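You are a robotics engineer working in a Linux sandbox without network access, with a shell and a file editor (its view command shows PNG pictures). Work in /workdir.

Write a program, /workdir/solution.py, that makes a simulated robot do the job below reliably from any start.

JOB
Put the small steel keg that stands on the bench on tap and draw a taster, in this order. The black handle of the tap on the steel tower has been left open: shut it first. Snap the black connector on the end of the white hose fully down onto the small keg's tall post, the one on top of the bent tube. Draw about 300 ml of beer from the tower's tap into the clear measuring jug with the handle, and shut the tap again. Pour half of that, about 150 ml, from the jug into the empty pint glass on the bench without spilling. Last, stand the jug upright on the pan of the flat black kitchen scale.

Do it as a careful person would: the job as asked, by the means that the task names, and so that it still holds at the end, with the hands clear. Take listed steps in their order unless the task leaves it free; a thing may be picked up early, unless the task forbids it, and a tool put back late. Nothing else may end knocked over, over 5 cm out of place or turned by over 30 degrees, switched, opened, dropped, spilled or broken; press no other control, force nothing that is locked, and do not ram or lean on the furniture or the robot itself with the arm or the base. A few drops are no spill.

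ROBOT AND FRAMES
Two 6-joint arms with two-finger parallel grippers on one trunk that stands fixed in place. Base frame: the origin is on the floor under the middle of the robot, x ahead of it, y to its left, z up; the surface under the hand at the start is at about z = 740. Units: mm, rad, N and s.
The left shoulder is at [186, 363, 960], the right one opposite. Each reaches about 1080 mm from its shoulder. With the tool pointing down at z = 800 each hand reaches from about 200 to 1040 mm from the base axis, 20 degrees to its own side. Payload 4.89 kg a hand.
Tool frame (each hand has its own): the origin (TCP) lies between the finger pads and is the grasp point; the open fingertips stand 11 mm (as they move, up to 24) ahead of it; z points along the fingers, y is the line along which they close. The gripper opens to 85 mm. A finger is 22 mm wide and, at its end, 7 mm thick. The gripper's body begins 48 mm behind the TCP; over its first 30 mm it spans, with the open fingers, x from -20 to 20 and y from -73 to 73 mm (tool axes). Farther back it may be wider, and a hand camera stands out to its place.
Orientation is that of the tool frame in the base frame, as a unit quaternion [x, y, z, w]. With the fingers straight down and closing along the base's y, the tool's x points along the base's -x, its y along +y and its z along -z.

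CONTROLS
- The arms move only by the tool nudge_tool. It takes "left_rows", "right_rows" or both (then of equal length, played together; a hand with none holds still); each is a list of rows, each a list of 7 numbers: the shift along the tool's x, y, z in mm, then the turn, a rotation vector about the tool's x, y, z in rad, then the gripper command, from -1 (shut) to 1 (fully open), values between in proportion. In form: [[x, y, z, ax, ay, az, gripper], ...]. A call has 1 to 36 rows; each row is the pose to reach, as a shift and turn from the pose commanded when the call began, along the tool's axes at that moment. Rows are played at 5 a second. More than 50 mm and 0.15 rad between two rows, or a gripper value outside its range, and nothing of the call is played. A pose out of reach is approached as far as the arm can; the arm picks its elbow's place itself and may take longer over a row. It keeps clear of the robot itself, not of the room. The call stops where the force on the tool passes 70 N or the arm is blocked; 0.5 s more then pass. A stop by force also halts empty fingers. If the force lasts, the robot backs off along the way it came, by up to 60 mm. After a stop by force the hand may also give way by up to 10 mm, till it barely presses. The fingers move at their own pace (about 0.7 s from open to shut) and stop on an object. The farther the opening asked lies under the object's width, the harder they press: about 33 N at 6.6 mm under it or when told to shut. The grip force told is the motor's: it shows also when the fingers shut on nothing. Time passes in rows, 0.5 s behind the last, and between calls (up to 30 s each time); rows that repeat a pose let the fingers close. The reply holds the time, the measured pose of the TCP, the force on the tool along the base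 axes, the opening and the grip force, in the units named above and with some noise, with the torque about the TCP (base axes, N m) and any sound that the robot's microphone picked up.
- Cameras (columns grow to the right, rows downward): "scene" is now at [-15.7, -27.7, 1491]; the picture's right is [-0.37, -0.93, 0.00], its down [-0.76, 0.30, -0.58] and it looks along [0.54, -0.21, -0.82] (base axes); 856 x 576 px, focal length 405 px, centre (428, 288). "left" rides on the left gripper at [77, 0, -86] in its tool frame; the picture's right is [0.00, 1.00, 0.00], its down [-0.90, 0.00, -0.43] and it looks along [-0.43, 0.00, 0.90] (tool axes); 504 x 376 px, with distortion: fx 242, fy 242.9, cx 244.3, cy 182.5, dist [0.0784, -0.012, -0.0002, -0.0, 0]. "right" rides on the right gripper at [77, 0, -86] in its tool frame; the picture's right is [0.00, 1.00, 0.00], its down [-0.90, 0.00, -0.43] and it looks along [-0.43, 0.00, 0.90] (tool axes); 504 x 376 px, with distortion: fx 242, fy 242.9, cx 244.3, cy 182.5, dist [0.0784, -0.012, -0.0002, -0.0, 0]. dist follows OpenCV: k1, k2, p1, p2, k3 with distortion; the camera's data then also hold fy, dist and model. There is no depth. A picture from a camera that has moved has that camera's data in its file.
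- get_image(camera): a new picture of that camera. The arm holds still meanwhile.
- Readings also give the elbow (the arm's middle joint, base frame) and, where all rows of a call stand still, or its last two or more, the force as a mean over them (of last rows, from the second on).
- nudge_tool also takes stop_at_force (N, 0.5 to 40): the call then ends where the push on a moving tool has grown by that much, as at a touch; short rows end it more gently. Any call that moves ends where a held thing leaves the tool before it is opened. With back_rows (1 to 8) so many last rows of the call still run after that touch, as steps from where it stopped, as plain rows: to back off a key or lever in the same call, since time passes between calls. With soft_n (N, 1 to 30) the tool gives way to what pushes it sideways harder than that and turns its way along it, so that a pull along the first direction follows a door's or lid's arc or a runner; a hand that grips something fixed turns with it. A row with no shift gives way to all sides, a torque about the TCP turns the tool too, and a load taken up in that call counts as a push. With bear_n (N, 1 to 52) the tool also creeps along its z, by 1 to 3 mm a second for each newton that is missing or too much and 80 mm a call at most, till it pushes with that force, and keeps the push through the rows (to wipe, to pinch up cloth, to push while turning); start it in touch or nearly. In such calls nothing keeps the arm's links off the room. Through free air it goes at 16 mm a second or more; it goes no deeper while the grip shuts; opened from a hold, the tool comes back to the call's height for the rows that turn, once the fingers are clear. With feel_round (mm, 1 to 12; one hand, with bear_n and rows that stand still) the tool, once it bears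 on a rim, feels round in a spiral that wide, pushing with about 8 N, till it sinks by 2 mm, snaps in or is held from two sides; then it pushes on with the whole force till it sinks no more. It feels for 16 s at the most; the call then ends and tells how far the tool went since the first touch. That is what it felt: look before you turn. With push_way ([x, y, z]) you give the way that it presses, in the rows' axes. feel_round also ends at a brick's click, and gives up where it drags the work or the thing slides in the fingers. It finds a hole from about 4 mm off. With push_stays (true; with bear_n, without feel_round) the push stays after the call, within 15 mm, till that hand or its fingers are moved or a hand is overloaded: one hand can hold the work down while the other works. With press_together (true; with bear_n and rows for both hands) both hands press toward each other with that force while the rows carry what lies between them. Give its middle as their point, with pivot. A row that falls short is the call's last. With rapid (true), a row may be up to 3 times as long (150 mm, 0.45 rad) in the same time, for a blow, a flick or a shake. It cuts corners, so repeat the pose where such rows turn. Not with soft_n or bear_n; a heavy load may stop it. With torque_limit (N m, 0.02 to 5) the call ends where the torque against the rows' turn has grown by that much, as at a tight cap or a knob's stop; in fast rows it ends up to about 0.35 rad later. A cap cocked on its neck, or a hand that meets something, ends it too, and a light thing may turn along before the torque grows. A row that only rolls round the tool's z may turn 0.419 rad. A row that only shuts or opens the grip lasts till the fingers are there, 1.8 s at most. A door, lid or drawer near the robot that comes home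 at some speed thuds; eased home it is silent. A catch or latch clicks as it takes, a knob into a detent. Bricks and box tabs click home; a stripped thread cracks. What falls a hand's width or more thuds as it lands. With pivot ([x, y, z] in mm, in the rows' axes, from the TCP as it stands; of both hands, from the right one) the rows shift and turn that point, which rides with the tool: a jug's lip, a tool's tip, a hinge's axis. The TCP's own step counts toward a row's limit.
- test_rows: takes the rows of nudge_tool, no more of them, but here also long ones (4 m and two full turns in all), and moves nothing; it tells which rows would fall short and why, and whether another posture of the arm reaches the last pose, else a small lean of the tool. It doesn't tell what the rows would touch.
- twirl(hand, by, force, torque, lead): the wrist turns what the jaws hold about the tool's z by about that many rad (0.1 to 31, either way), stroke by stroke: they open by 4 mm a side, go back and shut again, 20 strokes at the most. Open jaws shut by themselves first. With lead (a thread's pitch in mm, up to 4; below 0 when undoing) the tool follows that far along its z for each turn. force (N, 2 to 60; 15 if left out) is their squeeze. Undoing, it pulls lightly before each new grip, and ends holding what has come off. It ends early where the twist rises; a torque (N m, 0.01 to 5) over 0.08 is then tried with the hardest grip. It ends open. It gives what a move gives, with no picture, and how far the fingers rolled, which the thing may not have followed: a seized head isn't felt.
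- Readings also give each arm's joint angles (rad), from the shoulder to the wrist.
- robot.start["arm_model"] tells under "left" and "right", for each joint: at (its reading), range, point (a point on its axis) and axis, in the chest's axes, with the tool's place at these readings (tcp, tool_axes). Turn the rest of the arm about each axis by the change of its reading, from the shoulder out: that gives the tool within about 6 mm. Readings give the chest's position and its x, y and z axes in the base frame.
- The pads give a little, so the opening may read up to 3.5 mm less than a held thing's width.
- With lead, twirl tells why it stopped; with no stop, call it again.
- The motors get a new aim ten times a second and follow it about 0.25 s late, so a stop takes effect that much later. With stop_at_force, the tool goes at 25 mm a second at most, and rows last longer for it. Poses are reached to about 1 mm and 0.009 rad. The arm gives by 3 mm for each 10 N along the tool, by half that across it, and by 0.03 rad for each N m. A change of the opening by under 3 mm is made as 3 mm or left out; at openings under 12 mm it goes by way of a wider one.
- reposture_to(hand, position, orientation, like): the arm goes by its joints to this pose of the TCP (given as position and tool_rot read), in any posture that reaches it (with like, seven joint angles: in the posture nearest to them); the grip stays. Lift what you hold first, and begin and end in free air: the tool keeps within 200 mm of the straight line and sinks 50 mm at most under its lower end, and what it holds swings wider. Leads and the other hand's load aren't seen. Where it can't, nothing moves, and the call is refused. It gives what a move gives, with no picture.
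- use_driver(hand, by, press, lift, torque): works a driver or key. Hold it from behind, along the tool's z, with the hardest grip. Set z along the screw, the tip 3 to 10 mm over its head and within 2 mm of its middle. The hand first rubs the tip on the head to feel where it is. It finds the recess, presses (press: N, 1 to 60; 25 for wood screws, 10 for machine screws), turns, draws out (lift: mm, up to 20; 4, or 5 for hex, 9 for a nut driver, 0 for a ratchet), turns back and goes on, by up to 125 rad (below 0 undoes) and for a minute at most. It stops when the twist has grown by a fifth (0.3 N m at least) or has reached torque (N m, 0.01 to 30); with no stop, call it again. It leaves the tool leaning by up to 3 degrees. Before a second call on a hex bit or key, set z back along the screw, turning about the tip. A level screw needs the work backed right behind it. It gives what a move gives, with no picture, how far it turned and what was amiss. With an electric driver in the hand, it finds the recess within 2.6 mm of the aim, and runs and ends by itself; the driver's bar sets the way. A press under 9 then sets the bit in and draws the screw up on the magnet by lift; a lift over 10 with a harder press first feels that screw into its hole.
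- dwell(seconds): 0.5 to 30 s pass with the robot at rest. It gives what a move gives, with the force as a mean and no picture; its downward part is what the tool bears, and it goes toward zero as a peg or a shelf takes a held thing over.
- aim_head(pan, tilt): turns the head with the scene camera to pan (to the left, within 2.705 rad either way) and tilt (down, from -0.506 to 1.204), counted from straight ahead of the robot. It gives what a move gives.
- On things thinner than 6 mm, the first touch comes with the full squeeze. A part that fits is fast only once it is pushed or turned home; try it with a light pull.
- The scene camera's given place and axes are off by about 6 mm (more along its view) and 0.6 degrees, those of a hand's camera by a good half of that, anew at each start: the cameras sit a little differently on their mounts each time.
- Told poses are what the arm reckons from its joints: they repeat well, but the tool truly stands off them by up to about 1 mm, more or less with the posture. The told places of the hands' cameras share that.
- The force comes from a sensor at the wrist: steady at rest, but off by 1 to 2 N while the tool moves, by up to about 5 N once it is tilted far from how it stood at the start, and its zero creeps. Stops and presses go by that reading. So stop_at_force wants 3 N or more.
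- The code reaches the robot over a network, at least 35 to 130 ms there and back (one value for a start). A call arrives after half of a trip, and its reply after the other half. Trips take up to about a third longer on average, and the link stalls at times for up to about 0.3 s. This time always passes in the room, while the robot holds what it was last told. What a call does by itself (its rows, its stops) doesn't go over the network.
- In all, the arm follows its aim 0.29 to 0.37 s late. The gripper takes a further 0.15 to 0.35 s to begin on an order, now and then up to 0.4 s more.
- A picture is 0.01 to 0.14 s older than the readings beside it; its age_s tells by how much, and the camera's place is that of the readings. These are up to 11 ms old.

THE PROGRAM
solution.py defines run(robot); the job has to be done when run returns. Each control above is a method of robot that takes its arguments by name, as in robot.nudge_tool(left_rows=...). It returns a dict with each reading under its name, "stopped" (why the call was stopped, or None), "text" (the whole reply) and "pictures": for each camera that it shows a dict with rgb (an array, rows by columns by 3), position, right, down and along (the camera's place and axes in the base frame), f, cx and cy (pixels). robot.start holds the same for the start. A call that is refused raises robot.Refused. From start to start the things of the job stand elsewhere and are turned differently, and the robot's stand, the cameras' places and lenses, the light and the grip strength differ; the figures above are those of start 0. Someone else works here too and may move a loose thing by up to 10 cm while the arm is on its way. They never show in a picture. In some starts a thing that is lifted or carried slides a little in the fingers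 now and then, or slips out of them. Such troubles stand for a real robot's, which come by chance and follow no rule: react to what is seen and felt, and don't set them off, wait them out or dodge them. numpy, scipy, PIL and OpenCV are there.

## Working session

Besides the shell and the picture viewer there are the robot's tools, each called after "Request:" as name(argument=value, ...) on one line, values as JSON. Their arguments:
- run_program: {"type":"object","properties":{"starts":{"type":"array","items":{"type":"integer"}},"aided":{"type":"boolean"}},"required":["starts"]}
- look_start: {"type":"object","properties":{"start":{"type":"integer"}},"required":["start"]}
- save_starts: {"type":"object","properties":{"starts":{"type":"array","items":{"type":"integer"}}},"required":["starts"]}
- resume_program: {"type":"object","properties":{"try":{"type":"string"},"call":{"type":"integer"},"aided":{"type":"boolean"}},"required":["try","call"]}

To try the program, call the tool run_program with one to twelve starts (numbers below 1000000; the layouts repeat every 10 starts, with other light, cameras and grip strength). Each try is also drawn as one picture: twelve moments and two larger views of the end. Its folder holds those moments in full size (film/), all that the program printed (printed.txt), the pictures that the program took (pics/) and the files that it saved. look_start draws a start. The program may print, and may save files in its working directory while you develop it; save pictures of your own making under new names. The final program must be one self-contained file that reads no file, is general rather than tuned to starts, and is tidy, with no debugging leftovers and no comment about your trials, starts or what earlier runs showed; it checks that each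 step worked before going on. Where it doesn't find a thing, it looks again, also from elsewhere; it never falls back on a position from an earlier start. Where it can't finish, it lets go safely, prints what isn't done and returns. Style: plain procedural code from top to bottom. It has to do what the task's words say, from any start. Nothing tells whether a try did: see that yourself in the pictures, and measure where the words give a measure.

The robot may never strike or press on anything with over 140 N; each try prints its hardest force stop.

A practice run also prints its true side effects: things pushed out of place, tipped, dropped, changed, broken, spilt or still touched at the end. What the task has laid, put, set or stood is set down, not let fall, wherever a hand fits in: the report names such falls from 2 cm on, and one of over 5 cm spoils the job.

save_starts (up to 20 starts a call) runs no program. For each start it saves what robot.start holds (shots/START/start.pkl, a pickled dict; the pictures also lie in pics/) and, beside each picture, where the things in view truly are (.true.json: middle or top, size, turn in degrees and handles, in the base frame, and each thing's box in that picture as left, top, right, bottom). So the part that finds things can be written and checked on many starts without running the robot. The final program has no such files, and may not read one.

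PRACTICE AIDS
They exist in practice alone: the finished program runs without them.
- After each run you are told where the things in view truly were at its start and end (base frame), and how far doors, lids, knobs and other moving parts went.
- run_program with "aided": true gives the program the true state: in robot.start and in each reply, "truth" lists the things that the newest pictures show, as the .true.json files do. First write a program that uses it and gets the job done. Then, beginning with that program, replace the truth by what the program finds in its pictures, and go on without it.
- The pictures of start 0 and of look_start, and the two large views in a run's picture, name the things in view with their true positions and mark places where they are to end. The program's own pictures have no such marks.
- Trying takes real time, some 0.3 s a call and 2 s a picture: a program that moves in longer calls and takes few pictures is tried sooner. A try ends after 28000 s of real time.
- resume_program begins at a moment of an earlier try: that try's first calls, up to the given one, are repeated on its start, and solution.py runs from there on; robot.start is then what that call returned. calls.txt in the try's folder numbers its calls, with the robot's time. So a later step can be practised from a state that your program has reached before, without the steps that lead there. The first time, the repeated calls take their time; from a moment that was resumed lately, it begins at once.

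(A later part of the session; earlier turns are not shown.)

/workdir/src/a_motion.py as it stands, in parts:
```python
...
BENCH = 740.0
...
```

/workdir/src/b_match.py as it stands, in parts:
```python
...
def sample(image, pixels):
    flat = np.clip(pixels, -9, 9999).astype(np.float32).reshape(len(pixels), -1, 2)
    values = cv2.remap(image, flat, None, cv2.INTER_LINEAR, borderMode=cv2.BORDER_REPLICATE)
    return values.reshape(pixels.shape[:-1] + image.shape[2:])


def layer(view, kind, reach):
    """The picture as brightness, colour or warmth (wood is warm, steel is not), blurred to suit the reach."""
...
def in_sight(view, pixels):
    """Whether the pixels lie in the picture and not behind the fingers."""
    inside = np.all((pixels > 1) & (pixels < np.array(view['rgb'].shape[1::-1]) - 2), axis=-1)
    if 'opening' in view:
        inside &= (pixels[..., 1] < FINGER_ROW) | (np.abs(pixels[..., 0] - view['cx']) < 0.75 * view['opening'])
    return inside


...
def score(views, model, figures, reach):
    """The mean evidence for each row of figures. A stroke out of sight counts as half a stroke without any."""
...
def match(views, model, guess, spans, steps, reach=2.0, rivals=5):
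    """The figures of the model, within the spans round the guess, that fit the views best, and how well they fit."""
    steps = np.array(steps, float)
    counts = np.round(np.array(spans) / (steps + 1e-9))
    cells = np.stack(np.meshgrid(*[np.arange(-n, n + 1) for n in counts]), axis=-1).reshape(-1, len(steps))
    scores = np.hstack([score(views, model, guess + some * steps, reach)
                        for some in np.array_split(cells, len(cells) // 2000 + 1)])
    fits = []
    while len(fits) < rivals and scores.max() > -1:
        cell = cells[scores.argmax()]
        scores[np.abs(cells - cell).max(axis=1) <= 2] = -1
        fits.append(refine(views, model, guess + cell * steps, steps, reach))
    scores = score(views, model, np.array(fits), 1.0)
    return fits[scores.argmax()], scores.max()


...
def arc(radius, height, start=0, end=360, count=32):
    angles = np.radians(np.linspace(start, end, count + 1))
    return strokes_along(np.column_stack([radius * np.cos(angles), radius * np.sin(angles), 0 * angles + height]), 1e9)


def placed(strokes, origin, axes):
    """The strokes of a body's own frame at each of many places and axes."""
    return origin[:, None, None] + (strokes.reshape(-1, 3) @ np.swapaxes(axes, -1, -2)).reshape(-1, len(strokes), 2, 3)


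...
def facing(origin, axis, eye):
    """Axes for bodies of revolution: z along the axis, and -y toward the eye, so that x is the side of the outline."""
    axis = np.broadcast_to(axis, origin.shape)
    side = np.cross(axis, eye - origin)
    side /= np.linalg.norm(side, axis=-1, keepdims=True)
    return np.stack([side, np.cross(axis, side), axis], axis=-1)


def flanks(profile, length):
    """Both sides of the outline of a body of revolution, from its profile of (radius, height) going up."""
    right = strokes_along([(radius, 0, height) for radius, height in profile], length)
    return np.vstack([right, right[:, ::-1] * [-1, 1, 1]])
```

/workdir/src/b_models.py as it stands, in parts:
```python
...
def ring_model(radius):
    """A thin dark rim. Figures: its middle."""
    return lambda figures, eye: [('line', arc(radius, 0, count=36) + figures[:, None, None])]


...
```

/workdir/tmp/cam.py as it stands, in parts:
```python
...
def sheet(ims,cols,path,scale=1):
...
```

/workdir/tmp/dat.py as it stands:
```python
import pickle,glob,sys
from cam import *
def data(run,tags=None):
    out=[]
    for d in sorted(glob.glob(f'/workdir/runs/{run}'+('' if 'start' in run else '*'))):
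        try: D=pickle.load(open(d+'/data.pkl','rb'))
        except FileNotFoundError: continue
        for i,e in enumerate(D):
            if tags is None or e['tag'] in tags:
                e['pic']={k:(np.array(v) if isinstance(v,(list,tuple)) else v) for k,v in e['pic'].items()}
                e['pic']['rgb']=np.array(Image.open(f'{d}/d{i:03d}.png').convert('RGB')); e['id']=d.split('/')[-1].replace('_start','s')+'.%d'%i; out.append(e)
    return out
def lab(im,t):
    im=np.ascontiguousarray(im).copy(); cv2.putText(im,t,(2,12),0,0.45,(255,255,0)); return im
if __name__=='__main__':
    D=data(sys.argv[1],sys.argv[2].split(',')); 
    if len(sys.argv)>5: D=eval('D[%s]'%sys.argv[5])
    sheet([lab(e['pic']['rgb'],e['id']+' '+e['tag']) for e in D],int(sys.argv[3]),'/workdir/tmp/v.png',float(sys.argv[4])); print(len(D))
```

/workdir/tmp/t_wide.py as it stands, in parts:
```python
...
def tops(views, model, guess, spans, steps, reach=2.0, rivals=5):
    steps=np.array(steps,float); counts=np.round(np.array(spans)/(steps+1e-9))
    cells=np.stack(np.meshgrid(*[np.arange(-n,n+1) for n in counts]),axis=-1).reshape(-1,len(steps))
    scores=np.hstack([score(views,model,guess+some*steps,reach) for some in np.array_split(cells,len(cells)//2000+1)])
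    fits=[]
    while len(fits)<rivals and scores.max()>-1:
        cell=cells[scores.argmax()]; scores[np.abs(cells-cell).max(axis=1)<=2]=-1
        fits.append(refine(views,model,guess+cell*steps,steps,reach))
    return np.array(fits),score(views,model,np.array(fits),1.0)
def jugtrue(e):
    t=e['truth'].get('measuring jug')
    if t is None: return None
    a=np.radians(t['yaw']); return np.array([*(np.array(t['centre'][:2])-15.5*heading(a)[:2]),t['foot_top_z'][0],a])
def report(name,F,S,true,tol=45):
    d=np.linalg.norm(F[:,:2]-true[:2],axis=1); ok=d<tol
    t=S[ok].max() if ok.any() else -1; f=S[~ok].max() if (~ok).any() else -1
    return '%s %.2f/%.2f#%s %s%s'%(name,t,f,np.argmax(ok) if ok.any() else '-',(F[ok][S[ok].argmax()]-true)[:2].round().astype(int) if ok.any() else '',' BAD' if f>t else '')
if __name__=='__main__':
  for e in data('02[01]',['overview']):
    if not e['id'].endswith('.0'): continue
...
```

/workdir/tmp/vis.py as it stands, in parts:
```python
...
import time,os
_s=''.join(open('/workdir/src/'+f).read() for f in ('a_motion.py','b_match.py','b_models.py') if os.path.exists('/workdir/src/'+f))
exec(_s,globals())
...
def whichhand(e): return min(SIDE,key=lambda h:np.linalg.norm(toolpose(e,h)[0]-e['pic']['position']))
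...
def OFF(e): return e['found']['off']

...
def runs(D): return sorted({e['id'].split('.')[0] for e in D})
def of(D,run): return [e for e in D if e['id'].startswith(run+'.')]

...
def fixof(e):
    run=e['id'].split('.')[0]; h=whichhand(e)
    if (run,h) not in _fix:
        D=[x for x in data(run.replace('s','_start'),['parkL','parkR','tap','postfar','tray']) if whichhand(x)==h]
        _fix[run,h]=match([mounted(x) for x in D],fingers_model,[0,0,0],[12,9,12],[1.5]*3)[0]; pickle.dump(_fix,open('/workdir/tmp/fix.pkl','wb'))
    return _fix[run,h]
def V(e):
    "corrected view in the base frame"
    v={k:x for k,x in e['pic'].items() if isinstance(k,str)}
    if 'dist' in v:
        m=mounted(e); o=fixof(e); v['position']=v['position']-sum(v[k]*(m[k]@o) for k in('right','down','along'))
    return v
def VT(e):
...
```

Request:
run_program(starts=[100,101,102,103,104,105,106,107,108,109], aided=true)

```text
start 100: the program ran to its end; ended at 88 s after 58 calls; force stops 0; side effects: none; picture: runs/022_start100/film.png
truly, at the start (base frame, mm): tap handle middle [788.0, 150.0, 1074.0], turned to 32.0 degrees (shut 0.0, open 32.0); small keg beer post middle [480.0, -70.0, 1194.0], turned to 0.0 degrees (shut 0.0, open 180.0); measuring jug middle [270.0, 73.0, 812.0], turned -116.0 degrees; pint glass middle [571.0, 159.0, 815.0], turned 94.0 degrees; kitchen scale pan top [358.0, -470.0, 758.0], turned -90.0 degrees; small keg gas post middle [516.0, -31.0, 1081.0], turned to 0.0 degrees (shut 0.0, open 180.0); small keg clamp swing bolt middle [507.0, -91.0, 1057.0], turned to 0.1 degrees (shut 0.0, open 95.0); small keg clamp middle [492.0, -45.0, 1057.0], turned -98.0 degrees; small keg clamp wing nut middle [538.0, -96.0, 1057.0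], turned to 4.8 degrees (shut 0.0, open 2520.0); small keg clamp jaw middle [530.0, -48.0, 1057.0], turned to -0.2 degrees (shut 0.0, open 115.0); small keg cap middle [508.0, -45.0, 983.0], turned 0.0 degrees
truly, at the end (base frame, mm): tap handle middle [788.0, 150.0, 1074.0], turned to 32.0 degrees (shut 0.0, open 32.0); small keg beer post middle [480.0, -70.0, 1194.0], turned to 0.0 degrees (shut 0.0, open 180.0); measuring jug middle [270.0, 73.0, 812.0], turned -116.0 degrees; pint glass middle [571.0, 159.0, 815.0], turned 94.0 degrees; kitchen scale pan top [358.0, -470.0, 758.0], turned -90.0 degrees
truly, parts that move: tap handle turns from 0 (shut) to 32 (open) degrees: 32 at the start, 32 to 32 on the way, 32 at the end; small keg beer post turns from 0 (shut) to 180 (open) degrees: 0 at the start, 0 to 0 on the way, 0 at the end; small keg gas post turns from 0 (shut) to 180 (open) degrees: 0 at the start, 0 to 0 on the way, 0 at the end; small keg clamp swing bolt turns from 0 (shut) to 95 (open) degrees: 0.1 at the start, 0.1 to 0.1 on the way, 0.1 at the end; small keg clamp wing nut turns from 0 (shut) to 2520 (open) degrees: 4.8 at the start, 4.8 to 4.8 on the way, 4.8 at the end; small keg clamp jaw turns from 0 (shut) to 115 (open) degrees: -0.2 at the start, -0.2 to -0.2 on the way, -0.2 at the end; regulator knob turns from 0 (shut) to 300 (open) degrees: 0 at the start, 0 to 0 on the way, 0 at the end; gas bottle valve turns from 0 (shut) to 270 (open) degrees: 0 at the start, 0 to 0 on the way, 0 at the end
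left 0 True
left 1 True
left 2 True
left 3 True
right 0 True
right 1 True
right 2 True
right 3 True

start 101: the program ran to its end; ended at 87 s after 58 calls; force stops 0; side effects: none; picture: runs/022_start101/film.png
truly, at the start (base frame, mm): tap handle middle [788.0, 150.0, 1074.0], turned to 32.0 degrees (shut 0.0, open 32.0); small keg beer post middle [480.0, -70.0, 1194.0], turned to 0.0 degrees (shut 0.0, open 180.0); measuring jug middle [295.0, 171.0, 812.0], turned -3.0 degrees; pint glass middle [437.0, 501.0, 815.0], turned 180.0 degrees; kitchen scale pan top [358.0, -470.0, 758.0], turned -90.0 degrees; small keg gas post middle [516.0, -32.0, 1081.0], turned to 0.0 degrees (shut 0.0, open 180.0); small keg clamp middle [492.0, -45.0, 1057.0], turned -98.0 degrees; small keg clamp swing bolt middle [507.0, -91.0, 1057.0], turned to 0.1 degrees (shut 0.0, open 95.0); small keg clamp jaw middle [530.0, -48.0, 1057.0], turned to -0.2 degrees (shut 0.0, open 115.0); small keg clamp wing nut middle [538.0, -96.0, 1057.0], turned to 4.8 degrees (shut 0.0, open 2520.0); small keg cap middle [508.0, -45.0, 983.0], turned 0.0 degrees
truly, at the end (base frame, mm): tap handle middle [788.0, 150.0, 1074.0], turned to 32.0 degrees (shut 0.0, open 32.0); small keg beer post middle [480.0, -70.0, 1194.0], turned to 0.0 degrees (shut 0.0, open 180.0); measuring jug middle [295.0, 171.0, 812.0], turned -3.0 degrees; pint glass middle [437.0, 501.0, 815.0], turned 180.0 degrees; kitchen scale pan top [358.0, -470.0, 758.0], turned -90.0 degrees
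truly, parts that move: tap handle turns from 0 (shut) to 32 (open) degrees: 32 at the start, 32 to 32 on the way, 32 at the end; small keg beer post turns from 0 (shut) to 180 (open) degrees: 0 at the start, 0 to 0 on the way, 0 at the end; small keg gas post turns from 0 (shut) to 180 (open) degrees: 0 at the start, 0 to 0 on the way, 0 at the end; small keg clamp swing bolt turns from 0 (shut) to 95 (open) degrees: 0.1 at the start, 0.1 to 0.1 on the way, 0.1 at the end; small keg clamp jaw turns from 0 (shut) to 115 (open) degrees: -0.2 at the start, -0.2 to -0.2 on the way, -0.2 at the end; small keg clamp wing nut turns from 0 (shut) to 2520 (open) degrees: 4.8 at the start, 4.8 to 4.8 on the way, 4.8 at the end; regulator knob turns from 0 (shut) to 300 (open) degrees: 0 at the start, 0 to 0 on the way, 0 at the end; gas bottle valve turns from 0 (shut) to 270 (open) degrees: 0 at the start, 0 to 0 on the way, 0 at the end
left 0 True
left 1 True
left 2 True
left 3 True
right 0 True
right 1 True
right 2 True
right 3 True

start 102: the program ran to its end; ended at 85 s after 58 calls; force stops 0; side effects: none; picture: runs/022_start102/film.png
truly, at the start (base frame, mm): tap handle middle [788.0, 150.0, 1074.0], turned to 32.0 degrees (shut 0.0, open 32.0); small keg beer post middle [480.0, -70.0, 1194.0], turned to 0.0 degrees (shut 0.0, open 180.0); measuring jug middle [391.0, 264.0, 812.0], turned 172.0 degrees; pint glass middle [623.0, 167.0, 815.0], turned -92.0 degrees; kitchen scale pan top [358.0, -470.0, 758.0], turned -90.0 degrees; small keg clamp swing bolt middle [507.0, -91.0, 1057.0], turned to 0.1 degrees (shut 0.0, open 95.0); small keg gas post middle [516.0, -32.0, 1081.0], turned to 0.0 degrees (shut 0.0, open 180.0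); small keg clamp middle [492.0, -45.0, 1057.0], turned -98.0 degrees; small keg clamp wing nut middle [538.0, -96.0, 1057.0], turned to 4.8 degrees (shut 0.0, open 2520.0); small keg clamp jaw middle [530.0, -48.0, 1057.0], turned to -0.2 degrees (shut 0.0, open 115.0); small keg cap middle [508.0, -45.0, 983.0], turned 0.0 degrees
truly, at the end (base frame, mm): tap handle middle [788.0, 150.0, 1074.0], turned to 32.0 degrees (shut 0.0, open 32.0); small keg beer post middle [480.0, -70.0, 1194.0], turned to 0.0 degrees (shut 0.0, open 180.0); measuring jug middle [391.0, 264.0, 812.0], turned 172.0 degrees; pint glass middle [623.0, 167.0, 815.0], turned -92.0 degrees; kitchen scale pan top [358.0, -470.0, 758.0], turned -90.0 degrees
truly, parts that move: tap handle turns from 0 (shut) to 32 (open) degrees: 32 at the start, 32 to 32 on the way, 32 at the end; small keg beer post turns from 0 (shut) to 180 (open) degrees: 0 at the start, 0 to 0 on the way, 0 at the end; small keg clamp swing bolt turns from 0 (shut) to 95 (open) degrees: 0.1 at the start, 0.1 to 0.1 on the way, 0.1 at the end; small keg gas post turns from 0 (shut) to 180 (open) degrees: 0 at the start, 0 to 0 on the way, 0 at the end; small keg clamp wing nut turns from 0 (shut) to 2520 (open) degrees: 4.8 at the start, 4.8 to 4.8 on the way, 4.8 at the end; small keg clamp jaw turns from 0 (shut) to 115 (open) degrees: -0.2 at the start, -0.2 to -0.2 on the way, -0.2 at the end; regulator knob turns from 0 (shut) to 300 (open) degrees: 0 at the start, 0 to 0 on the way, 0 at the end; gas bottle valve turns from 0 (shut) to 270 (open) degrees: 0 at the start, 0 to 0 on the way, 0 at the end
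left 0 True
left 1 True
left 2 True
left 3 True
right 0 True
right 1 True
right 2 True
right 3 True

start 103: the program ran to its end; ended at 92 s after 60 calls; force stops 0; side effects: none; picture: runs/022_start103/film.png
truly, at the start (base frame, mm): tap handle middle [888.0, 100.0, 1074.0], turned to 32.0 degrees (shut 0.0, open 32.0); small keg beer post middle [580.0, -120.0, 1194.0], turned to 0.0 degrees (shut 0.0, open 180.0); measuring jug middle [363.0, 298.0, 812.0], turned 36.0 degrees; pint glass middle [709.0, 122.0, 815.0], turned -29.0 degrees; kitchen scale pan top [458.0, -520.0, 758.0], turned -90.0 degrees; small keg gas post middle [616.0, -81.0, 1081.0], turned to 0.0 degrees (shut 0.0, open 180.0); small keg clamp middle [592.0, -95.0, 1057.0], turned -98.0 degrees; small keg clamp swing bolt middle [607.0, -141.0, 1057.0], turned to 0.1 degrees (shut 0.0, open 95.0); small keg clamp jaw middle [630.0, -98.0, 1057.0], turned to -0.2 degrees (shut 0.0, open 115.0); small keg clamp wing nut middle [638.0, -146.0, 1057.0], turned to 4.8 degrees (shut 0.0, open 2520.0); small keg cap middle [608.0, -95.0, 983.0], turned 0.0 degrees
truly, at the end (base frame, mm): tap handle middle [888.0, 100.0, 1074.0], turned to 32.0 degrees (shut 0.0, open 32.0); small keg beer post middle [580.0, -120.0, 1194.0], turned to 0.0 degrees (shut 0.0, open 180.0); measuring jug middle [363.0, 298.0, 812.0], turned 36.0 degrees; pint glass middle [709.0, 122.0, 815.0], turned -29.0 degrees; kitchen scale pan top [458.0, -520.0, 758.0], turned -90.0 degrees
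truly, parts that move: tap handle turns from 0 (shut) to 32 (open) degrees: 32 at the start, 32 to 32 on the way, 32 at the end; small keg beer post turns from 0 (shut) to 180 (open) degrees: 0 at the start, 0 to 0 on the way, 0 at the end; small keg gas post turns from 0 (shut) to 180 (open) degrees: 0 at the start, 0 to 0 on the way, 0 at the end; small keg clamp swing bolt turns from 0 (shut) to 95 (open) degrees: 0.1 at the start, 0.1 to 0.1 on the way, 0.1 at the end; small keg clamp jaw turns from 0 (shut) to 115 (open) degrees: -0.2 at the start, -0.2 to -0.2 on the way, -0.2 at the end; small keg clamp wing nut turns from 0 (shut) to 2520 (open) degrees: 4.8 at the start, 4.8 to 4.8 on the way, 4.8 at the end; small keg clamp washer slides from 0 (shut) to 10 (open) mm: 0.1 at the start, 0.1 to 0.1 on the way, 0.1 at the end; regulator knob turns from 0 (shut) to 300 (open) degrees: 0 at the start, 0 to 0 on the way, 0 at the end
left 0 True
left 1 True
left 2 True
left 3 True
right 0 True
right 1 True
right 2 True
right 3 True

start 104: the program ran to its end; ended at 83 s after 58 calls; force stops 0; side effects: none; picture: runs/022_start104/film.png
truly, at the start (base frame, mm): tap handle middle [788.0, 200.0, 1074.0], turned to 32.0 degrees (shut 0.0, open 32.0); small keg beer post middle [480.0, -20.0, 1194.0], turned to 0.0 degrees (shut 0.0, open 180.0); measuring jug middle [319.0, 506.0, 812.0], turned -82.0 degrees; pint glass middle [468.0, 266.0, 815.0], turned 82.0 degrees; kitchen scale pan top [358.0, -420.0, 758.0], turned -90.0 degrees; small keg clamp swing bolt middle [507.0, -41.0, 1057.0], turned to 0.1 degrees (shut 0.0, open 95.0); small keg gas post middle [516.0, 19.0, 1081.0], turned to 0.0 degrees (shut 0.0, open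 180.0); small keg clamp middle [492.0, 5.0, 1057.0], turned -98.0 degrees; small keg clamp wing nut middle [538.0, -46.0, 1057.0], turned to 4.8 degrees (shut 0.0, open 2520.0); small keg clamp jaw middle [530.0, 2.0, 1057.0], turned to -0.2 degrees (shut 0.0, open 115.0); small keg cap middle [508.0, 5.0, 983.0], turned 0.0 degrees
truly, at the end (base frame, mm): tap handle middle [788.0, 200.0, 1074.0], turned to 32.0 degrees (shut 0.0, open 32.0); small keg beer post middle [480.0, -20.0, 1194.0], turned to 0.0 degrees (shut 0.0, open 180.0); measuring jug middle [319.0, 506.0, 812.0], turned -82.0 degrees; pint glass middle [468.0, 266.0, 815.0], turned 82.0 degrees; kitchen scale pan top [358.0, -420.0, 758.0], turned -90.0 degrees
truly, parts that move: tap handle turns from 0 (shut) to 32 (open) degrees: 32 at the start, 32 to 32 on the way, 32 at the end; small keg beer post turns from 0 (shut) to 180 (open) degrees: 0 at the start, 0 to 0 on the way, 0 at the end; small keg clamp swing bolt turns from 0 (shut) to 95 (open) degrees: 0.1 at the start, 0.1 to 0.1 on the way, 0.1 at the end; small keg gas post turns from 0 (shut) to 180 (open) degrees: 0 at the start, 0 to 0 on the way, 0 at the end; small keg clamp wing nut turns from 0 (shut) to 2520 (open) degrees: 4.8 at the start, 4.8 to 4.8 on the way, 4.8 at the end; small keg clamp jaw turns from 0 (shut) to 115 (open) degrees: -0.2 at the start, -0.2 to -0.2 on the way, -0.2 at the end; regulator knob turns from 0 (shut) to 300 (open) degrees: 0 at the start, 0 to 0 on the way, 0 at the end; gas bottle valve turns from 0 (shut) to 270 (open) degrees: 0 at the start, 0 to 0 on the way, 0 at the end
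left 0 True
left 1 True
left 2 True
left 3 True
right 0 True
right 1 True
right 2 True
right 3 True

start 105: the program ran to its end; ended at 86 s after 58 calls; force stops 0; side effects: none; picture: runs/022_start105/film.png
truly, at the start (base frame, mm): tap handle middle [838.0, 200.0, 1074.0], turned to 32.0 degrees (shut 0.0, open 32.0); small keg beer post middle [530.0, -20.0, 1194.0], turned to 0.0 degrees (shut 0.0, open 180.0); measuring jug middle [323.0, 135.0, 812.0], turned 150.0 degrees; pint glass middle [586.0, 205.0, 815.0], turned 1.0 degrees; kitchen scale pan top [408.0, -420.0, 758.0], turned -90.0 degrees; small keg clamp swing bolt middle [557.0, -41.0, 1057.0], turned to 0.1 degrees (shut 0.0, open 95.0); small keg clamp middle [542.0, 5.0, 1057.0], turned -98.0 degrees; small keg gas post middle [566.0, 19.0, 1081.0], turned to 0.0 degrees (shut 0.0, open 180.0); small keg clamp wing nut middle [588.0, -46.0, 1057.0], turned to 4.8 degrees (shut 0.0, open 2520.0); small keg clamp jaw middle [580.0, 2.0, 1057.0], turned to -0.2 degrees (shut 0.0, open 115.0); small keg cap middle [558.0, 5.0, 983.0], turned 0.0 degrees
truly, at the end (base frame, mm): tap handle middle [838.0, 200.0, 1074.0], turned to 32.0 degrees (shut 0.0, open 32.0); small keg beer post middle [530.0, -20.0, 1194.0], turned to 0.0 degrees (shut 0.0, open 180.0); measuring jug middle [323.0, 135.0, 812.0], turned 150.0 degrees; pint glass middle [586.0, 205.0, 815.0], turned 1.0 degrees; kitchen scale pan top [408.0, -420.0, 758.0], turned -90.0 degrees
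truly, parts that move: tap handle turns from 0 (shut) to 32 (open) degrees: 32 at the start, 32 to 32 on the way, 32 at the end; small keg beer post turns from 0 (shut) to 180 (open) degrees: 0 at the start, 0 to 0 on the way, 0 at the end; small keg clamp swing bolt turns from 0 (shut) to 95 (open) degrees: 0.1 at the start, 0.1 to 0.1 on the way, 0.1 at the end; small keg gas post turns from 0 (shut) to 180 (open) degrees: 0 at the start, 0 to 0 on the way, 0 at the end; small keg clamp wing nut turns from 0 (shut) to 2520 (open) degrees: 4.8 at the start, 4.8 to 4.8 on the way, 4.8 at the end; small keg clamp jaw turns from 0 (shut) to 115 (open) degrees: -0.2 at the start, -0.2 to -0.2 on the way, -0.2 at the end; regulator knob turns from 0 (shut) to 300 (open) degrees: 0 at the start, 0 to 0 on the way, 0 at the end; small keg clamp washer slides from 0 (shut) to 10 (open) mm: 0.1 at the start, 0.1 to 0.1 on the way, 0.1 at the end
left 0 True
left 1 True
left 2 True
left 3 True
right 0 True
right 1 True
right 2 True
right 3 True

start 106: the program ran to its end; ended at 86 s after 58 calls; force stops 0; side effects: none; picture: runs/022_start106/film.png
truly, at the start (base frame, mm): tap handle middle [788.0, 150.0, 1074.0], turned to 32.0 degrees (shut 0.0, open 32.0); small keg beer post middle [480.0, -70.0, 1194.0], turned to 0.0 degrees (shut 0.0, open 180.0); measuring jug middle [271.0, 222.0, 812.0], turned -61.0 degrees; pint glass middle [619.0, 170.0, 815.0], turned -136.0 degrees; kitchen scale pan top [358.0, -470.0, 758.0], turned -90.0 degrees; small keg gas post middle [516.0, -31.0, 1081.0], turned to 0.0 degrees (shut 0.0, open 180.0); small keg clamp swing bolt middle [507.0, -91.0, 1057.0], turned to 0.1 degrees (shut 0.0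, open 95.0); small keg clamp middle [492.0, -45.0, 1057.0], turned -98.0 degrees; small keg clamp wing nut middle [538.0, -96.0, 1057.0], turned to 4.8 degrees (shut 0.0, open 2520.0); small keg clamp jaw middle [530.0, -48.0, 1057.0], turned to -0.2 degrees (shut 0.0, open 115.0); small keg cap middle [508.0, -45.0, 983.0], turned 0.0 degrees
truly, at the end (base frame, mm): tap handle middle [788.0, 150.0, 1074.0], turned to 32.0 degrees (shut 0.0, open 32.0); small keg beer post middle [480.0, -70.0, 1194.0], turned to 0.0 degrees (shut 0.0, open 180.0); measuring jug middle [271.0, 222.0, 812.0], turned -61.0 degrees; pint glass middle [619.0, 170.0, 815.0], turned -136.0 degrees; kitchen scale pan top [358.0, -470.0, 758.0], turned -90.0 degrees
truly, parts that move: tap handle turns from 0 (shut) to 32 (open) degrees: 32 at the start, 32 to 32 on the way, 32 at the end; small keg beer post turns from 0 (shut) to 180 (open) degrees: 0 at the start, 0 to 0 on the way, 0 at the end; small keg gas post turns from 0 (shut) to 180 (open) degrees: 0 at the start, 0 to 0 on the way, 0 at the end; small keg clamp swing bolt turns from 0 (shut) to 95 (open) degrees: 0.1 at the start, 0.1 to 0.1 on the way, 0.1 at the end; small keg clamp wing nut turns from 0 (shut) to 2520 (open) degrees: 4.8 at the start, 4.8 to 4.8 on the way, 4.8 at the end; small keg clamp jaw turns from 0 (shut) to 115 (open) degrees: -0.2 at the start, -0.2 to -0.2 on the way, -0.2 at the end; regulator knob turns from 0 (shut) to 300 (open) degrees: 0 at the start, 0 to 0 on the way, 0 at the end; gas bottle valve turns from 0 (shut) to 270 (open) degrees: 0 at the start, 0 to 0 on the way, 0 at the end
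left 0 True
left 1 True
left 2 True
left 3 True
right 0 True
right 1 True
right 2 True
right 3 True

start 107: the program ran to its end; ended at 91 s after 60 calls; force stops 0; side effects: none; picture: runs/022_start107/film.png
truly, at the start (base frame, mm): tap handle middle [838.0, 150.0, 1074.0], turned to 32.0 degrees (shut 0.0, open 32.0); small keg beer post middle [530.0, -70.0, 1194.0], turned to 0.0 degrees (shut 0.0, open 180.0); measuring jug middle [302.0, 342.0, 812.0], turned 78.0 degrees; pint glass middle [522.0, 216.0, 815.0], turned 162.0 degrees; kitchen scale pan top [408.0, -470.0, 758.0], turned -90.0 degrees; small keg gas post middle [566.0, -32.0, 1081.0], turned to 0.0 degrees (shut 0.0, open 180.0); small keg clamp middle [542.0, -45.0, 1057.0], turned -98.0 degrees; small keg clamp swing bolt middle [557.0, -91.0, 1057.0], turned to 0.1 degrees (shut 0.0, open 95.0); small keg clamp jaw middle [580.0, -48.0, 1057.0], turned to -0.2 degrees (shut 0.0, open 115.0); small keg clamp wing nut middle [588.0, -96.0, 1057.0], turned to 4.8 degrees (shut 0.0, open 2520.0); small keg cap middle [558.0, -45.0, 983.0], turned 0.0 degrees
truly, at the end (base frame, mm): tap handle middle [838.0, 150.0, 1074.0], turned to 32.0 degrees (shut 0.0, open 32.0); small keg beer post middle [530.0, -70.0, 1194.0], turned to 0.0 degrees (shut 0.0, open 180.0); measuring jug middle [302.0, 342.0, 812.0], turned 78.0 degrees; pint glass middle [522.0, 216.0, 815.0], turned 162.0 degrees; kitchen scale pan top [408.0, -470.0, 758.0], turned -90.0 degrees
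truly, parts that move: tap handle turns from 0 (shut) to 32 (open) degrees: 32 at the start, 32 to 32 on the way, 32 at the end; small keg beer post turns from 0 (shut) to 180 (open) degrees: 0 at the start, 0 to 0 on the way, 0 at the end; small keg gas post turns from 0 (shut) to 180 (open) degrees: 0 at the start, 0 to 0 on the way, 0 at the end; small keg clamp swing bolt turns from 0 (shut) to 95 (open) degrees: 0.1 at the start, 0.1 to 0.1 on the way, 0.1 at the end; small keg clamp jaw turns from 0 (shut) to 115 (open) degrees: -0.2 at the start, -0.2 to -0.2 on the way, -0.2 at the end; small keg clamp wing nut turns from 0 (shut) to 2520 (open) degrees: 4.8 at the start, 4.8 to 4.8 on the way, 4.8 at the end; regulator knob turns from 0 (shut) to 300 (open) degrees: 0 at the start, 0 to 0 on the way, 0 at the end; small keg clamp washer slides from 0 (shut) to 10 (open) mm: 0.1 at the start, 0.1 to 0.1 on the way, 0.1 at the end
left 0 True
left 1 True
left 2 True
left 3 True
right 0 True
right 1 True
right 2 True
right 3 True

start 108: the program ran to its end; ended at 91 s after 60 calls; force stops 0; side effects: none; picture: runs/022_start108/film.png
truly, at the start (base frame, mm): tap handle middle [838.0, 150.0, 1074.0], turned to 32.0 degrees (shut 0.0, open 32.0); small keg beer post middle [530.0, -70.0, 1194.0], turned to 0.0 degrees (shut 0.0, open 180.0); measuring jug middle [400.0, 184.0, 812.0], turned -90.0 degrees; pint glass middle [680.0, 378.0, 815.0], turned -13.0 degrees; kitchen scale pan top [408.0, -470.0, 758.0], turned -90.0 degrees; small keg gas post middle [566.0, -31.0, 1081.0], turned to 0.0 degrees (shut 0.0, open 180.0); small keg clamp middle [542.0, -45.0, 1057.0], turned -98.0 degrees; small keg clamp swing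 bolt middle [557.0, -91.0, 1057.0], turned to 0.1 degrees (shut 0.0, open 95.0); small keg clamp wing nut middle [588.0, -96.0, 1057.0], turned to 4.8 degrees (shut 0.0, open 2520.0); small keg clamp jaw middle [580.0, -48.0, 1057.0], turned to -0.2 degrees (shut 0.0, open 115.0); small keg cap middle [558.0, -45.0, 983.0], turned 0.0 degrees
truly, at the end (base frame, mm): tap handle middle [838.0, 150.0, 1074.0], turned to 32.0 degrees (shut 0.0, open 32.0); small keg beer post middle [530.0, -70.0, 1194.0], turned to 0.0 degrees (shut 0.0, open 180.0); measuring jug middle [400.0, 184.0, 812.0], turned -90.0 degrees; pint glass middle [680.0, 378.0, 815.0], turned -13.0 degrees; kitchen scale pan top [408.0, -470.0, 758.0], turned -90.0 degrees
truly, parts that move: tap handle turns from 0 (shut) to 32 (open) degrees: 32 at the start, 32 to 32 on the way, 32 at the end; small keg beer post turns from 0 (shut) to 180 (open) degrees: 0 at the start, 0 to 0 on the way, 0 at the end; small keg gas post turns from 0 (shut) to 180 (open) degrees: 0 at the start, 0 to 0 on the way, 0 at the end; small keg clamp swing bolt turns from 0 (shut) to 95 (open) degrees: 0.1 at the start, 0.1 to 0.1 on the way, 0.1 at the end; small keg clamp wing nut turns from 0 (shut) to 2520 (open) degrees: 4.8 at the start, 4.8 to 4.8 on the way, 4.8 at the end; small keg clamp jaw turns from 0 (shut) to 115 (open) degrees: -0.2 at the start, -0.2 to -0.2 on the way, -0.2 at the end; regulator knob turns from 0 (shut) to 300 (open) degrees: 0 at the start, 0 to 0 on the way, 0 at the end; small keg clamp washer slides from 0 (shut) to 10 (open) mm: 0.1 at the start, 0.1 to 0.1 on the way, 0.1 at the end
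left 0 True
left 1 True
left 2 True
left 3 True
right 0 True
right 1 True
right 2 True
right 3 True

start 109: the program ran to its end; ended at 83 s after 58 calls; force stops 0; side effects: none; picture: runs/022_start109/film.png
truly, at the start (base frame, mm): tap handle middle [788.0, 150.0, 1074.0], turned to 32.0 degrees (shut 0.0, open 32.0); small keg beer post middle [480.0, -70.0, 1194.0], turned to 0.0 degrees (shut 0.0, open 180.0); measuring jug middle [301.0, 327.0, 812.0], turned 11.0 degrees; pint glass middle [440.0, 464.0, 815.0], turned -6.0 degrees; kitchen scale pan top [358.0, -470.0, 758.0], turned -90.0 degrees; small keg gas post middle [516.0, -32.0, 1081.0], turned to 0.0 degrees (shut 0.0, open 180.0); small keg clamp swing bolt middle [507.0, -91.0, 1057.0], turned to 0.1 degrees (shut 0.0, open 95.0); small keg clamp middle [492.0, -45.0, 1057.0], turned -98.0 degrees; small keg clamp wing nut middle [538.0, -96.0, 1057.0], turned to 4.8 degrees (shut 0.0, open 2520.0); small keg clamp jaw middle [530.0, -48.0, 1057.0], turned to -0.2 degrees (shut 0.0, open 115.0); small keg cap middle [508.0, -45.0, 983.0], turned 0.0 degrees
truly, at the end (base frame, mm): tap handle middle [788.0, 150.0, 1074.0], turned to 32.0 degrees (shut 0.0, open 32.0); small keg beer post middle [480.0, -70.0, 1194.0], turned to 0.0 degrees (shut 0.0, open 180.0); measuring jug middle [301.0, 327.0, 812.0], turned 11.0 degrees; pint glass middle [440.0, 464.0, 815.0], turned -6.0 degrees; kitchen scale pan top [358.0, -470.0, 758.0], turned -90.0 degrees
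truly, parts that move: tap handle turns from 0 (shut) to 32 (open) degrees: 32 at the start, 32 to 32 on the way, 32 at the end; small keg beer post turns from 0 (shut) to 180 (open) degrees: 0 at the start, 0 to 0 on the way, 0 at the end; small keg gas post turns from 0 (shut) to 180 (open) degrees: 0 at the start, 0 to 0 on the way, 0 at the end; small keg clamp swing bolt turns from 0 (shut) to 95 (open) degrees: 0.1 at the start, 0.1 to 0.1 on the way, 0.1 at the end; small keg clamp wing nut turns from 0 (shut) to 2520 (open) degrees: 4.8 at the start, 4.8 to 4.8 on the way, 4.8 at the end; small keg clamp jaw turns from 0 (shut) to 115 (open) degrees: -0.2 at the start, -0.2 to -0.2 on the way, -0.2 at the end; regulator knob turns from 0 (shut) to 300 (open) degrees: 0 at the start, 0 to 0 on the way, 0 at the end; gas bottle valve turns from 0 (shut) to 270 (open) degrees: 0 at the start, 0 to 0 on the way, 0 at the end
left 0 True
left 1 True
left 2 True
left 3 True
right 0 True
right 1 True
right 2 True
right 3 True
```

```bash
cd /workdir/tmp; python3 - <<'E'
from dat import *
D=data('022_start106',['parkL','parkR','survey','postfar','postleft'])
sheet([lab(e['pic']['rgb'],e['id']+' '+e['tag']) for e in D[:12]],4,'v.png',0.8)
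E
```

```text
(no output)
```

View /workdir/tmp/v.png

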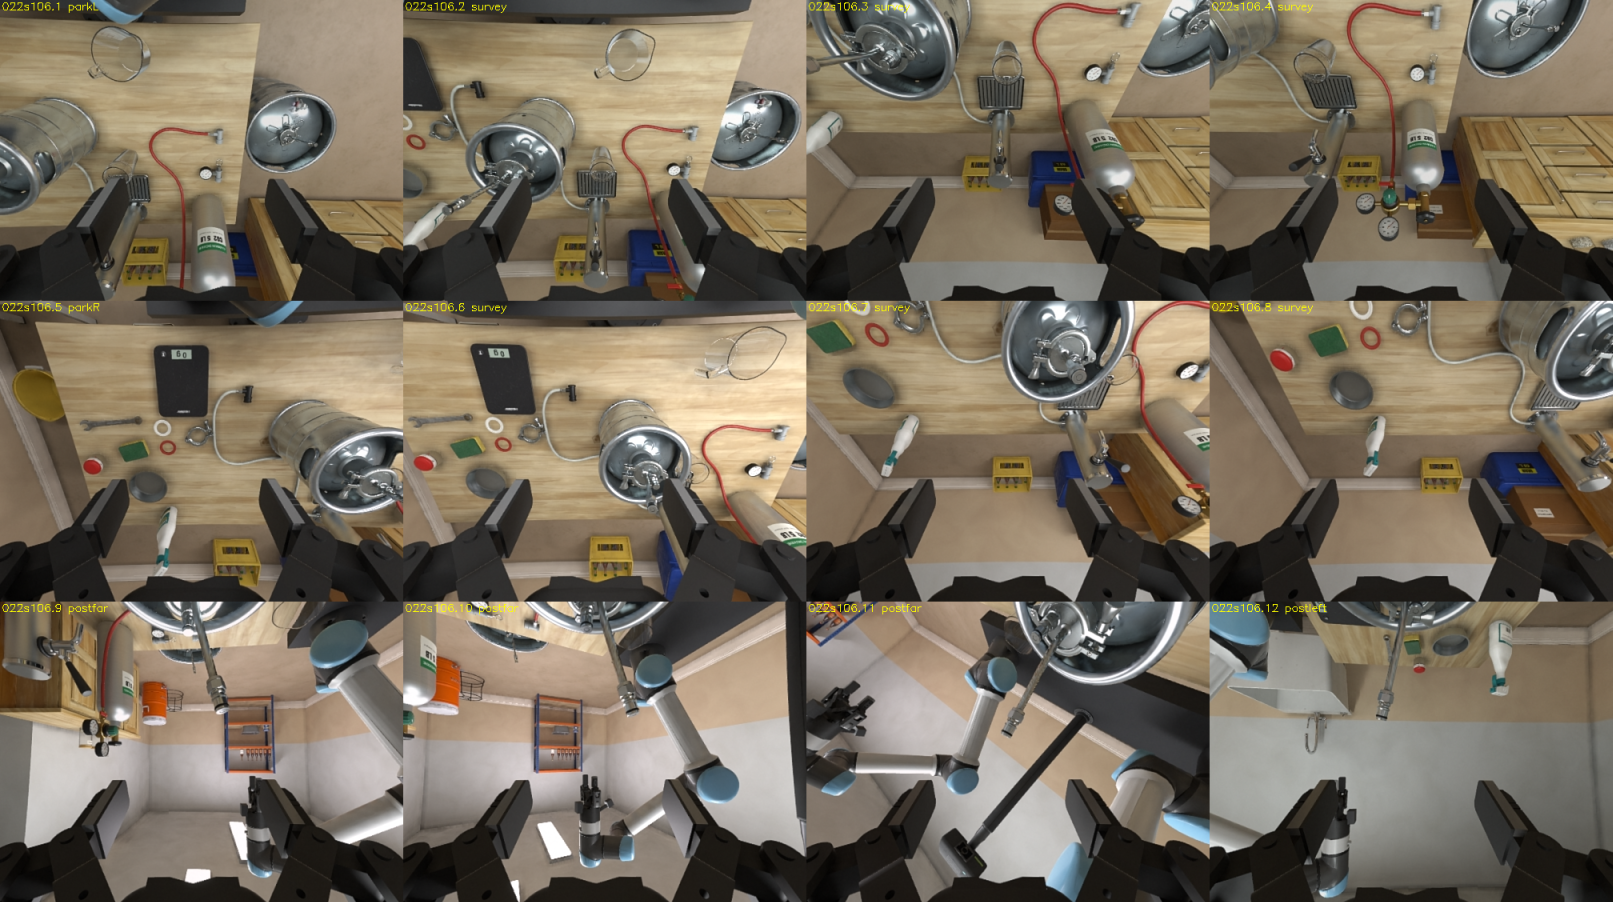

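```bash
cd /workdir/tmp; python3 - <<'E'
s=open('vis.py').read()
s=s.replace("['parkL','parkR','tap','postfar','tray']) if whichhand(x)==h]","['parkL','parkR','survey'] if run.startswith('022') else ['parkL','parkR','tap','postfar','tray']) if whichhand(x)==h]")
s=s.replace("for k in('right','down','along'))\n    return v","for k in('right','down','along')); v['opening']=e['r'][whichhand(e)+'_width']\n    return v")
open('vis.py','w').write(s)
E
cat > t_wide2.py <<'E'
from t_wide import *
A=data('022',['parkL','parkR','survey','overview'])
for run in runs(A)[int(sys.argv[1])::2]:
    D=of(A,run); e=D[0]; vs=[V(x) for x in D[1:]]
    o=OFF(e); out=[run,str(fixof(D[1]).round(1)),str(fixof(D[-1]).round(1))]; t=time.time()
    T={}
    for x in D: T.update(x['truth'])
    e['truth']=T
    out.append(report('keg',*tops(vs,keg_model,[620,-100,BENCH],[400,700,0],[12,12,0],3),o+[508,-45,BENCH]))
    out.append(report('scale',*tops(vs,scale_model,[620,-100,758,0],[400,700,0,3.1],[25,25,0,0.26],4),np.array([*(o+[340,-470,758]),0])))
    out.append(report('jug',*tops(vs,ring_model(58.5),[620,-100,885],[400,700,0],[6,6,0],1.5),jugtrue(e)[:3]))
    out.append(report('glass',*tops(vs,ring_model(42),[620,-100,890],[400,700,0],[6,6,0],1.5),np.array(e['truth']['pint glass']['centre'])))
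    print(' | '.join(out),'%.0fs'%(time.time()-t),flush=True)
E
python3 - <<'E'
from vis import *
for e in data('022',['parkL','parkR']): fixof(e)
E
export OMP_NUM_THREADS=1; python3 t_wide2.py 0 > a.txt & python3 t_wide2.py 1 > b.txt; wait; cat a.txt b.txt
```

```text
022s100 | [ 1.9 -4.6 -4.6] | [-2.6 -0.8  6.9] | keg 0.24/0.07#0 [-3 -2] | scale 0.26/0.21#0 [-6 -2] | jug 0.20/-0.02#0 [-6 -2] | glass 0.01/-0.01#0 [-5 -4] 15s
022s102 | [ 0.6 -2.3 -0.6] | [2.2 1.  4.6] | keg 0.25/0.07#0 [-1  1] | scale 0.25/0.21#0 [-1  1] | jug 0.22/-0.02#0 [-2  3] | glass 0.09/-0.01#0 [0 2] 15s
022s104 | [-3.1 -0.6 -0.5] | [-1.5  0.1 -1.8] | keg 0.22/0.08#0 [-2 -1] | scale 0.25/0.19#1 [-3  0] | jug 0.12/-0.02#0 [-1 -1] | glass 0.04/0.00#0 [-3 -1] 16s
022s106 | [ 2.1  1.1 -0.4] | [-4.2  1.   5.9] | keg 0.25/0.08#0 [0 0] | scale 0.25/0.20#0 [ 0 -2] | jug 0.15/-0.01#0 [-2  1] | glass 0.05/-0.00#0 [-2  0] 16s
022s108 | [1.7 0.1 0. ] | [-0.8  0.1 -5.4] | keg 0.25/0.08#0 [-1 -1] | scale 0.27/0.20#0 [ 0 -3] | jug 0.15/-0.01#0 [-2  0] | glass 0.12/-0.01#0 [-2  1] 15s
022s101 | [-2.1  3.5 -0.4] | [ 4.7 -2.7  0.1] | keg 0.23/0.07#0 [0 0] | scale 0.27/0.19#0 [1 1] | jug 0.21/-0.01#0 [-1  1] | glass 0.02/-0.01#0 [0 1] 15s
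022s103 | [-7.6 -1.5 10.4] | [-0.4 -0.   4.3] | keg 0.27/0.06#0 [0 2] | scale 0.31/0.14#0 [0 2] | jug 0.11/-0.01#0 [ 1 -1] | glass 0.06/-0.01#0 [ 3 -1] 15s
022s105 | [ 1.1 -3.1 -3.4] | [ 1.2 -5.3 -2.1] | keg 0.24/0.07#0 [-1  1] | scale 0.28/0.15#0 [0 1] | jug 0.16/-0.02#0 [-4  2] | glass -0.07/-0.00#0 [-3  1] BAD 15s
022s107 | [-3.8  5.  10.2] | [-4.8  1.8  0.4] | keg 0.25/0.07#0 [ 0 -2] | scale 0.26/0.15#0 [ 2 -2] | jug 0.13/-0.02#0 [-3 -1] | glass -0.03/-0.01#0 [-3  0] BAD 16s
022s109 | [-5.   3.   2.8] | [1.8 0.5 0.1] | keg 0.25/0.07#0 [ 2 -2] | scale 0.26/0.17#0 [ 1 -2] | jug 0.18/-0.02#0 [ 1 -1] | glass 0.07/-0.01#0 [-2 -2] 15s
```

```bash
cd /workdir/tmp; cat > t_wide3.py <<'E'
import t_wide,vis
from t_wide import *
def ev(view, middle, across, kind, reach):
    image = layer(view, kind, reach)
    sides = np.minimum(sample(image, middle + 2 * reach * across), sample(image, middle - 2 * reach * across))
    contrast = np.maximum(2 * (sides - sample(image, middle)) / (sides + 0.15),FLOOR)
    return in_sight(view, middle) * contrast / (np.abs(contrast) + 0.15)
vis.evidence=ev
A=data('022',['parkL','parkR','survey','overview'])
for run in runs(A)[int(sys.argv[1])::2]:
    D=of(A,run); e=D[0]; vs=[V(x) for x in D[1:]]
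    T={}
    for x in D: T.update(x['truth'])
    e['truth']=T
    for name,r,z,true in(('jug',58.5,885,jugtrue(e)[:3]),('glass',42,890,np.array(T['pint glass']['centre']))):
      out=[run]
      for FLOOR,reach,step in((-9,1.5,6),(0,1.5,6),(-9,2,6),(0,2,6)):
        F,S=tops(vs,ring_model(r),[620,-100,z],[400,700,0],[step,step,0],reach)
        out.append(report(name,F,score(vs,ring_model(r),F,reach),true,25))
      print(' | '.join(out),flush=True)
E
export OMP_NUM_THREADS=1; python3 t_wide3.py 0 > a.txt & python3 t_wide3.py 1 > b.txt; wait; cat a.txt b.txt | grep glass;  cat a.txt b.txt | grep jug
```

```text
022s100 | glass 0.10/-0.00#0 [-5 -4] | glass 0.30/0.14#0 [-5 -4] | glass 0.13/0.00#0 [-5 -4] | glass 0.28/0.13#0 [-5 -4]
022s102 | glass 0.13/-0.01#0 [0 2] | glass 0.29/0.16#0 [0 2] | glass 0.15/0.02#0 [0 2] | glass 0.28/0.14#0 [0 2]
022s104 | glass 0.18/0.02#0 [-3 -1] | glass 0.28/0.11#0 [-3 -1] | glass 0.23/0.03#0 [-3 -1] | glass 0.30/0.12#0 [-3 -1]
022s106 | glass 0.09/0.02#0 [-2  0] | glass 0.27/0.15#0 [-2  0] | glass 0.09/0.01#0 [-2  0] | glass 0.24/0.13#0 [-2  0]
022s108 | glass 0.18/-0.00#0 [-2  1] | glass 0.26/0.13#0 [-2  1] | glass 0.17/-0.00#0 [-2  1] | glass 0.25/0.13#0 [-2  1]
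022s101 | glass 0.08/0.02#0 [0 1] | glass 0.15/0.12#0 [0 1] | glass 0.12/0.03#0 [0 1] | glass 0.16/0.14#0 [0 1]
022s103 | glass 0.07/0.00#0 [ 3 -1] | glass 0.25/0.15#0 [ 3 -1] | glass 0.04/0.00#0 [ 3 -1] | glass 0.23/0.14#0 [ 3 -1]
022s105 | glass 0.07/0.01#0 [-3  1] | glass 0.27/0.14#0 [-3  1] | glass 0.12/0.02#0 [-3  1] | glass 0.29/0.15#0 [-3  1]
022s107 | glass 0.14/-0.01#0 [-3  0] | glass 0.33/0.16#0 [-3  0] | glass 0.19/0.01#0 [-3  0] | glass 0.35/0.14#0 [-3  0]
022s109 | glass 0.19/-0.00#0 [-2 -2] | glass 0.23/0.13#0 [-2 -2] | glass 0.21/-0.00#0 [-2 -2] | glass 0.23/0.13#0 [-2 -2]
022s100 | jug 0.25/-0.02#0 [-6 -2] | jug 0.30/0.15#0 [-6 -2] | jug 0.26/-0.01#0 [-6 -2] | jug 0.30/0.15#0 [-6 -2]
022s102 | jug 0.23/-0.01#0 [-2  3] | jug 0.29/0.17#0 [-2  3] | jug 0.23/-0.00#0 [-2  3] | jug 0.28/0.15#0 [-2  3]
022s104 | jug 0.13/-0.02#0 [-1 -1] | jug 0.17/0.11#0 [-1 -1] | jug 0.13/-0.01#0 [-1 -1] | jug 0.17/0.13#0 [-1 -1]
022s106 | jug 0.20/-0.01#0 [-2  1] | jug 0.27/0.18#0 [-2  1] | jug 0.21/-0.01#0 [-2  1] | jug 0.26/0.15#0 [-2  1]
022s108 | jug 0.19/-0.01#0 [-2  0] | jug 0.25/0.12#0 [-2  0] | jug 0.20/-0.00#0 [-2  0] | jug 0.24/0.11#0 [-2  0]
022s101 | jug 0.25/-0.01#0 [-1  1] | jug 0.29/0.12#0 [-1  1] | jug 0.24/-0.00#0 [-1  1] | jug 0.28/0.12#0 [-1  1]
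022s103 | jug 0.14/-0.01#0 [ 1 -1] | jug 0.24/0.14#0 [ 1 -1] | jug 0.17/-0.01#0 [ 1 -1] | jug 0.25/0.14#0 [ 1 -1]
022s105 | jug 0.20/-0.02#0 [-4  2] | jug 0.29/0.13#0 [-4  2] | jug 0.21/-0.00#0 [-4  2] | jug 0.28/0.12#0 [-4  2]
022s107 | jug 0.13/-0.02#0 [-3 -1] | jug 0.23/0.13#0 [-3 -1] | jug 0.15/-0.01#0 [-3 -1] | jug 0.22/0.13#0 [-3 -1]
022s109 | jug 0.19/-0.01#0 [ 1 -1] | jug 0.25/0.11#0 [ 1 -1] | jug 0.19/-0.01#0 [ 1 -1] | jug 0.23/0.11#0 [ 1 -1]
```

```bash
cd /workdir/src; python3 - <<'E'
s=open('b_match.py').read()
s=s.replace("scores = score(views, model, np.array(fits), 1.0)","scores = score(views, model, np.array(fits), 0.75 * reach)")
open('b_match.py','w').write(s)
s=open('../tmp/t_wide.py').read()
s=s.replace("np.array(fits),1.0)","np.array(fits),0.75*reach)")
open('../tmp/t_wide.py','w').write(s)
E
cd ../tmp; cat > t_wide4.py <<'E'
from t_wide import *
def tower_model(figures,eye):
    return [('steel', placed(np.vstack([flanks([(38, -200), (38, 20)], 25), arc(39, 29, 0, 180, 6)]), figures, facing(figures, Z, eye)))]
def tower2(figures,eye): return [('any',tower_model(figures,eye)[0][1])]
A=data('022',['parkL','parkR','survey','overview'])
for run in runs(A)[int(sys.argv[1])::2]:
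    D=of(A,run); e=D[0]; vs=[V(x) for x in D[1:]]
    o=OFF(e); out=[run]; t=time.time()
    out.append(report('tower',*tops(vs,tower_model,[620,-100,1023],[400,700,0],[10,10,0],2),o+[894,150,1023]))
    out.append(report('towerany',*tops(vs,tower2,[620,-100,1023],[400,700,0],[10,10,0],2),o+[894,150,1023]))
    out.append('%.0fs'%(time.time()-t))
    F,S=tops(vs,tap_model,[700,-100,1023,0,0.56],[300,700,0,0.7,0],[12,12,0,0.35,0],2.5)
    out.append(report('tap',F,S,np.array([*(o+[820,150,1023]),0,0.56]))+str(F[S.argmax()][3:]))
    print(' | '.join(out),'%.0fs'%(time.time()-t),flush=True)
E
export OMP_NUM_THREADS=1; python3 t_wide4.py 0 > a.txt & python3 t_wide4.py 1 > b.txt; wait; cat a.txt b.txt
```

```text
022s100 | tower 0.15/0.18#1 [-25  22] BAD | towerany 0.37/0.35#2 [ 3 -5] | 2s | tap 0.31/0.20#0 [-5 -5][-0.03  0.56] 11s
022s102 | tower -1.00/0.19#-  BAD | towerany -1.00/0.36#-  BAD | 2s | tap 0.29/0.20#0 [-1  2][-0.01  0.56] 11s
022s104 | tower 0.13/0.24#3 [17 -2] BAD | towerany 0.36/0.33#0 [ 5 -3] | 2s | tap 0.30/0.19#0 [-3 -2][-0.02  0.56] 12s
022s106 | tower 0.15/0.18#3 [-28  24] BAD | towerany 0.37/0.36#1 [ 5 -1] | 2s | tap 0.30/0.21#0 [-3 -1][-0.01  0.56] 12s
022s108 | tower -1.00/0.17#-  BAD | towerany -1.00/0.33#-  BAD | 2s | tap 0.28/0.18#0 [-2  1][0.   0.56] 11s
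022s101 | tower 0.14/0.17#4 [-26  19] BAD | towerany 0.35/0.35#1 [ 4 -2] | 2s | tap 0.30/0.21#0 [-2 -3][-0.03  0.56] 12s
022s103 | tower -1.00/0.22#-  BAD | towerany -1.00/0.42#-  BAD | 2s | tap 0.23/0.18#0 [ 5 -1][0.01 0.56] 12s
022s105 | tower 0.12/0.22#4 [8 3] BAD | towerany 0.38/0.35#0 [8 2] | 2s | tap 0.26/0.18#0 [2 3][-0.    0.56] 12s
022s107 | tower 0.13/0.16#4 [-20 -31] BAD | towerany -1.00/0.37#-  BAD | 2s | tap 0.24/0.18#0 [-4 -3][-0.01  0.56] 12s
022s109 | tower 0.15/0.18#4 [-19  20] BAD | towerany 0.37/0.35#1 [14 -1] | 2s | tap 0.30/0.19#0 [ 0 -1][0.   0.56] 11s
```

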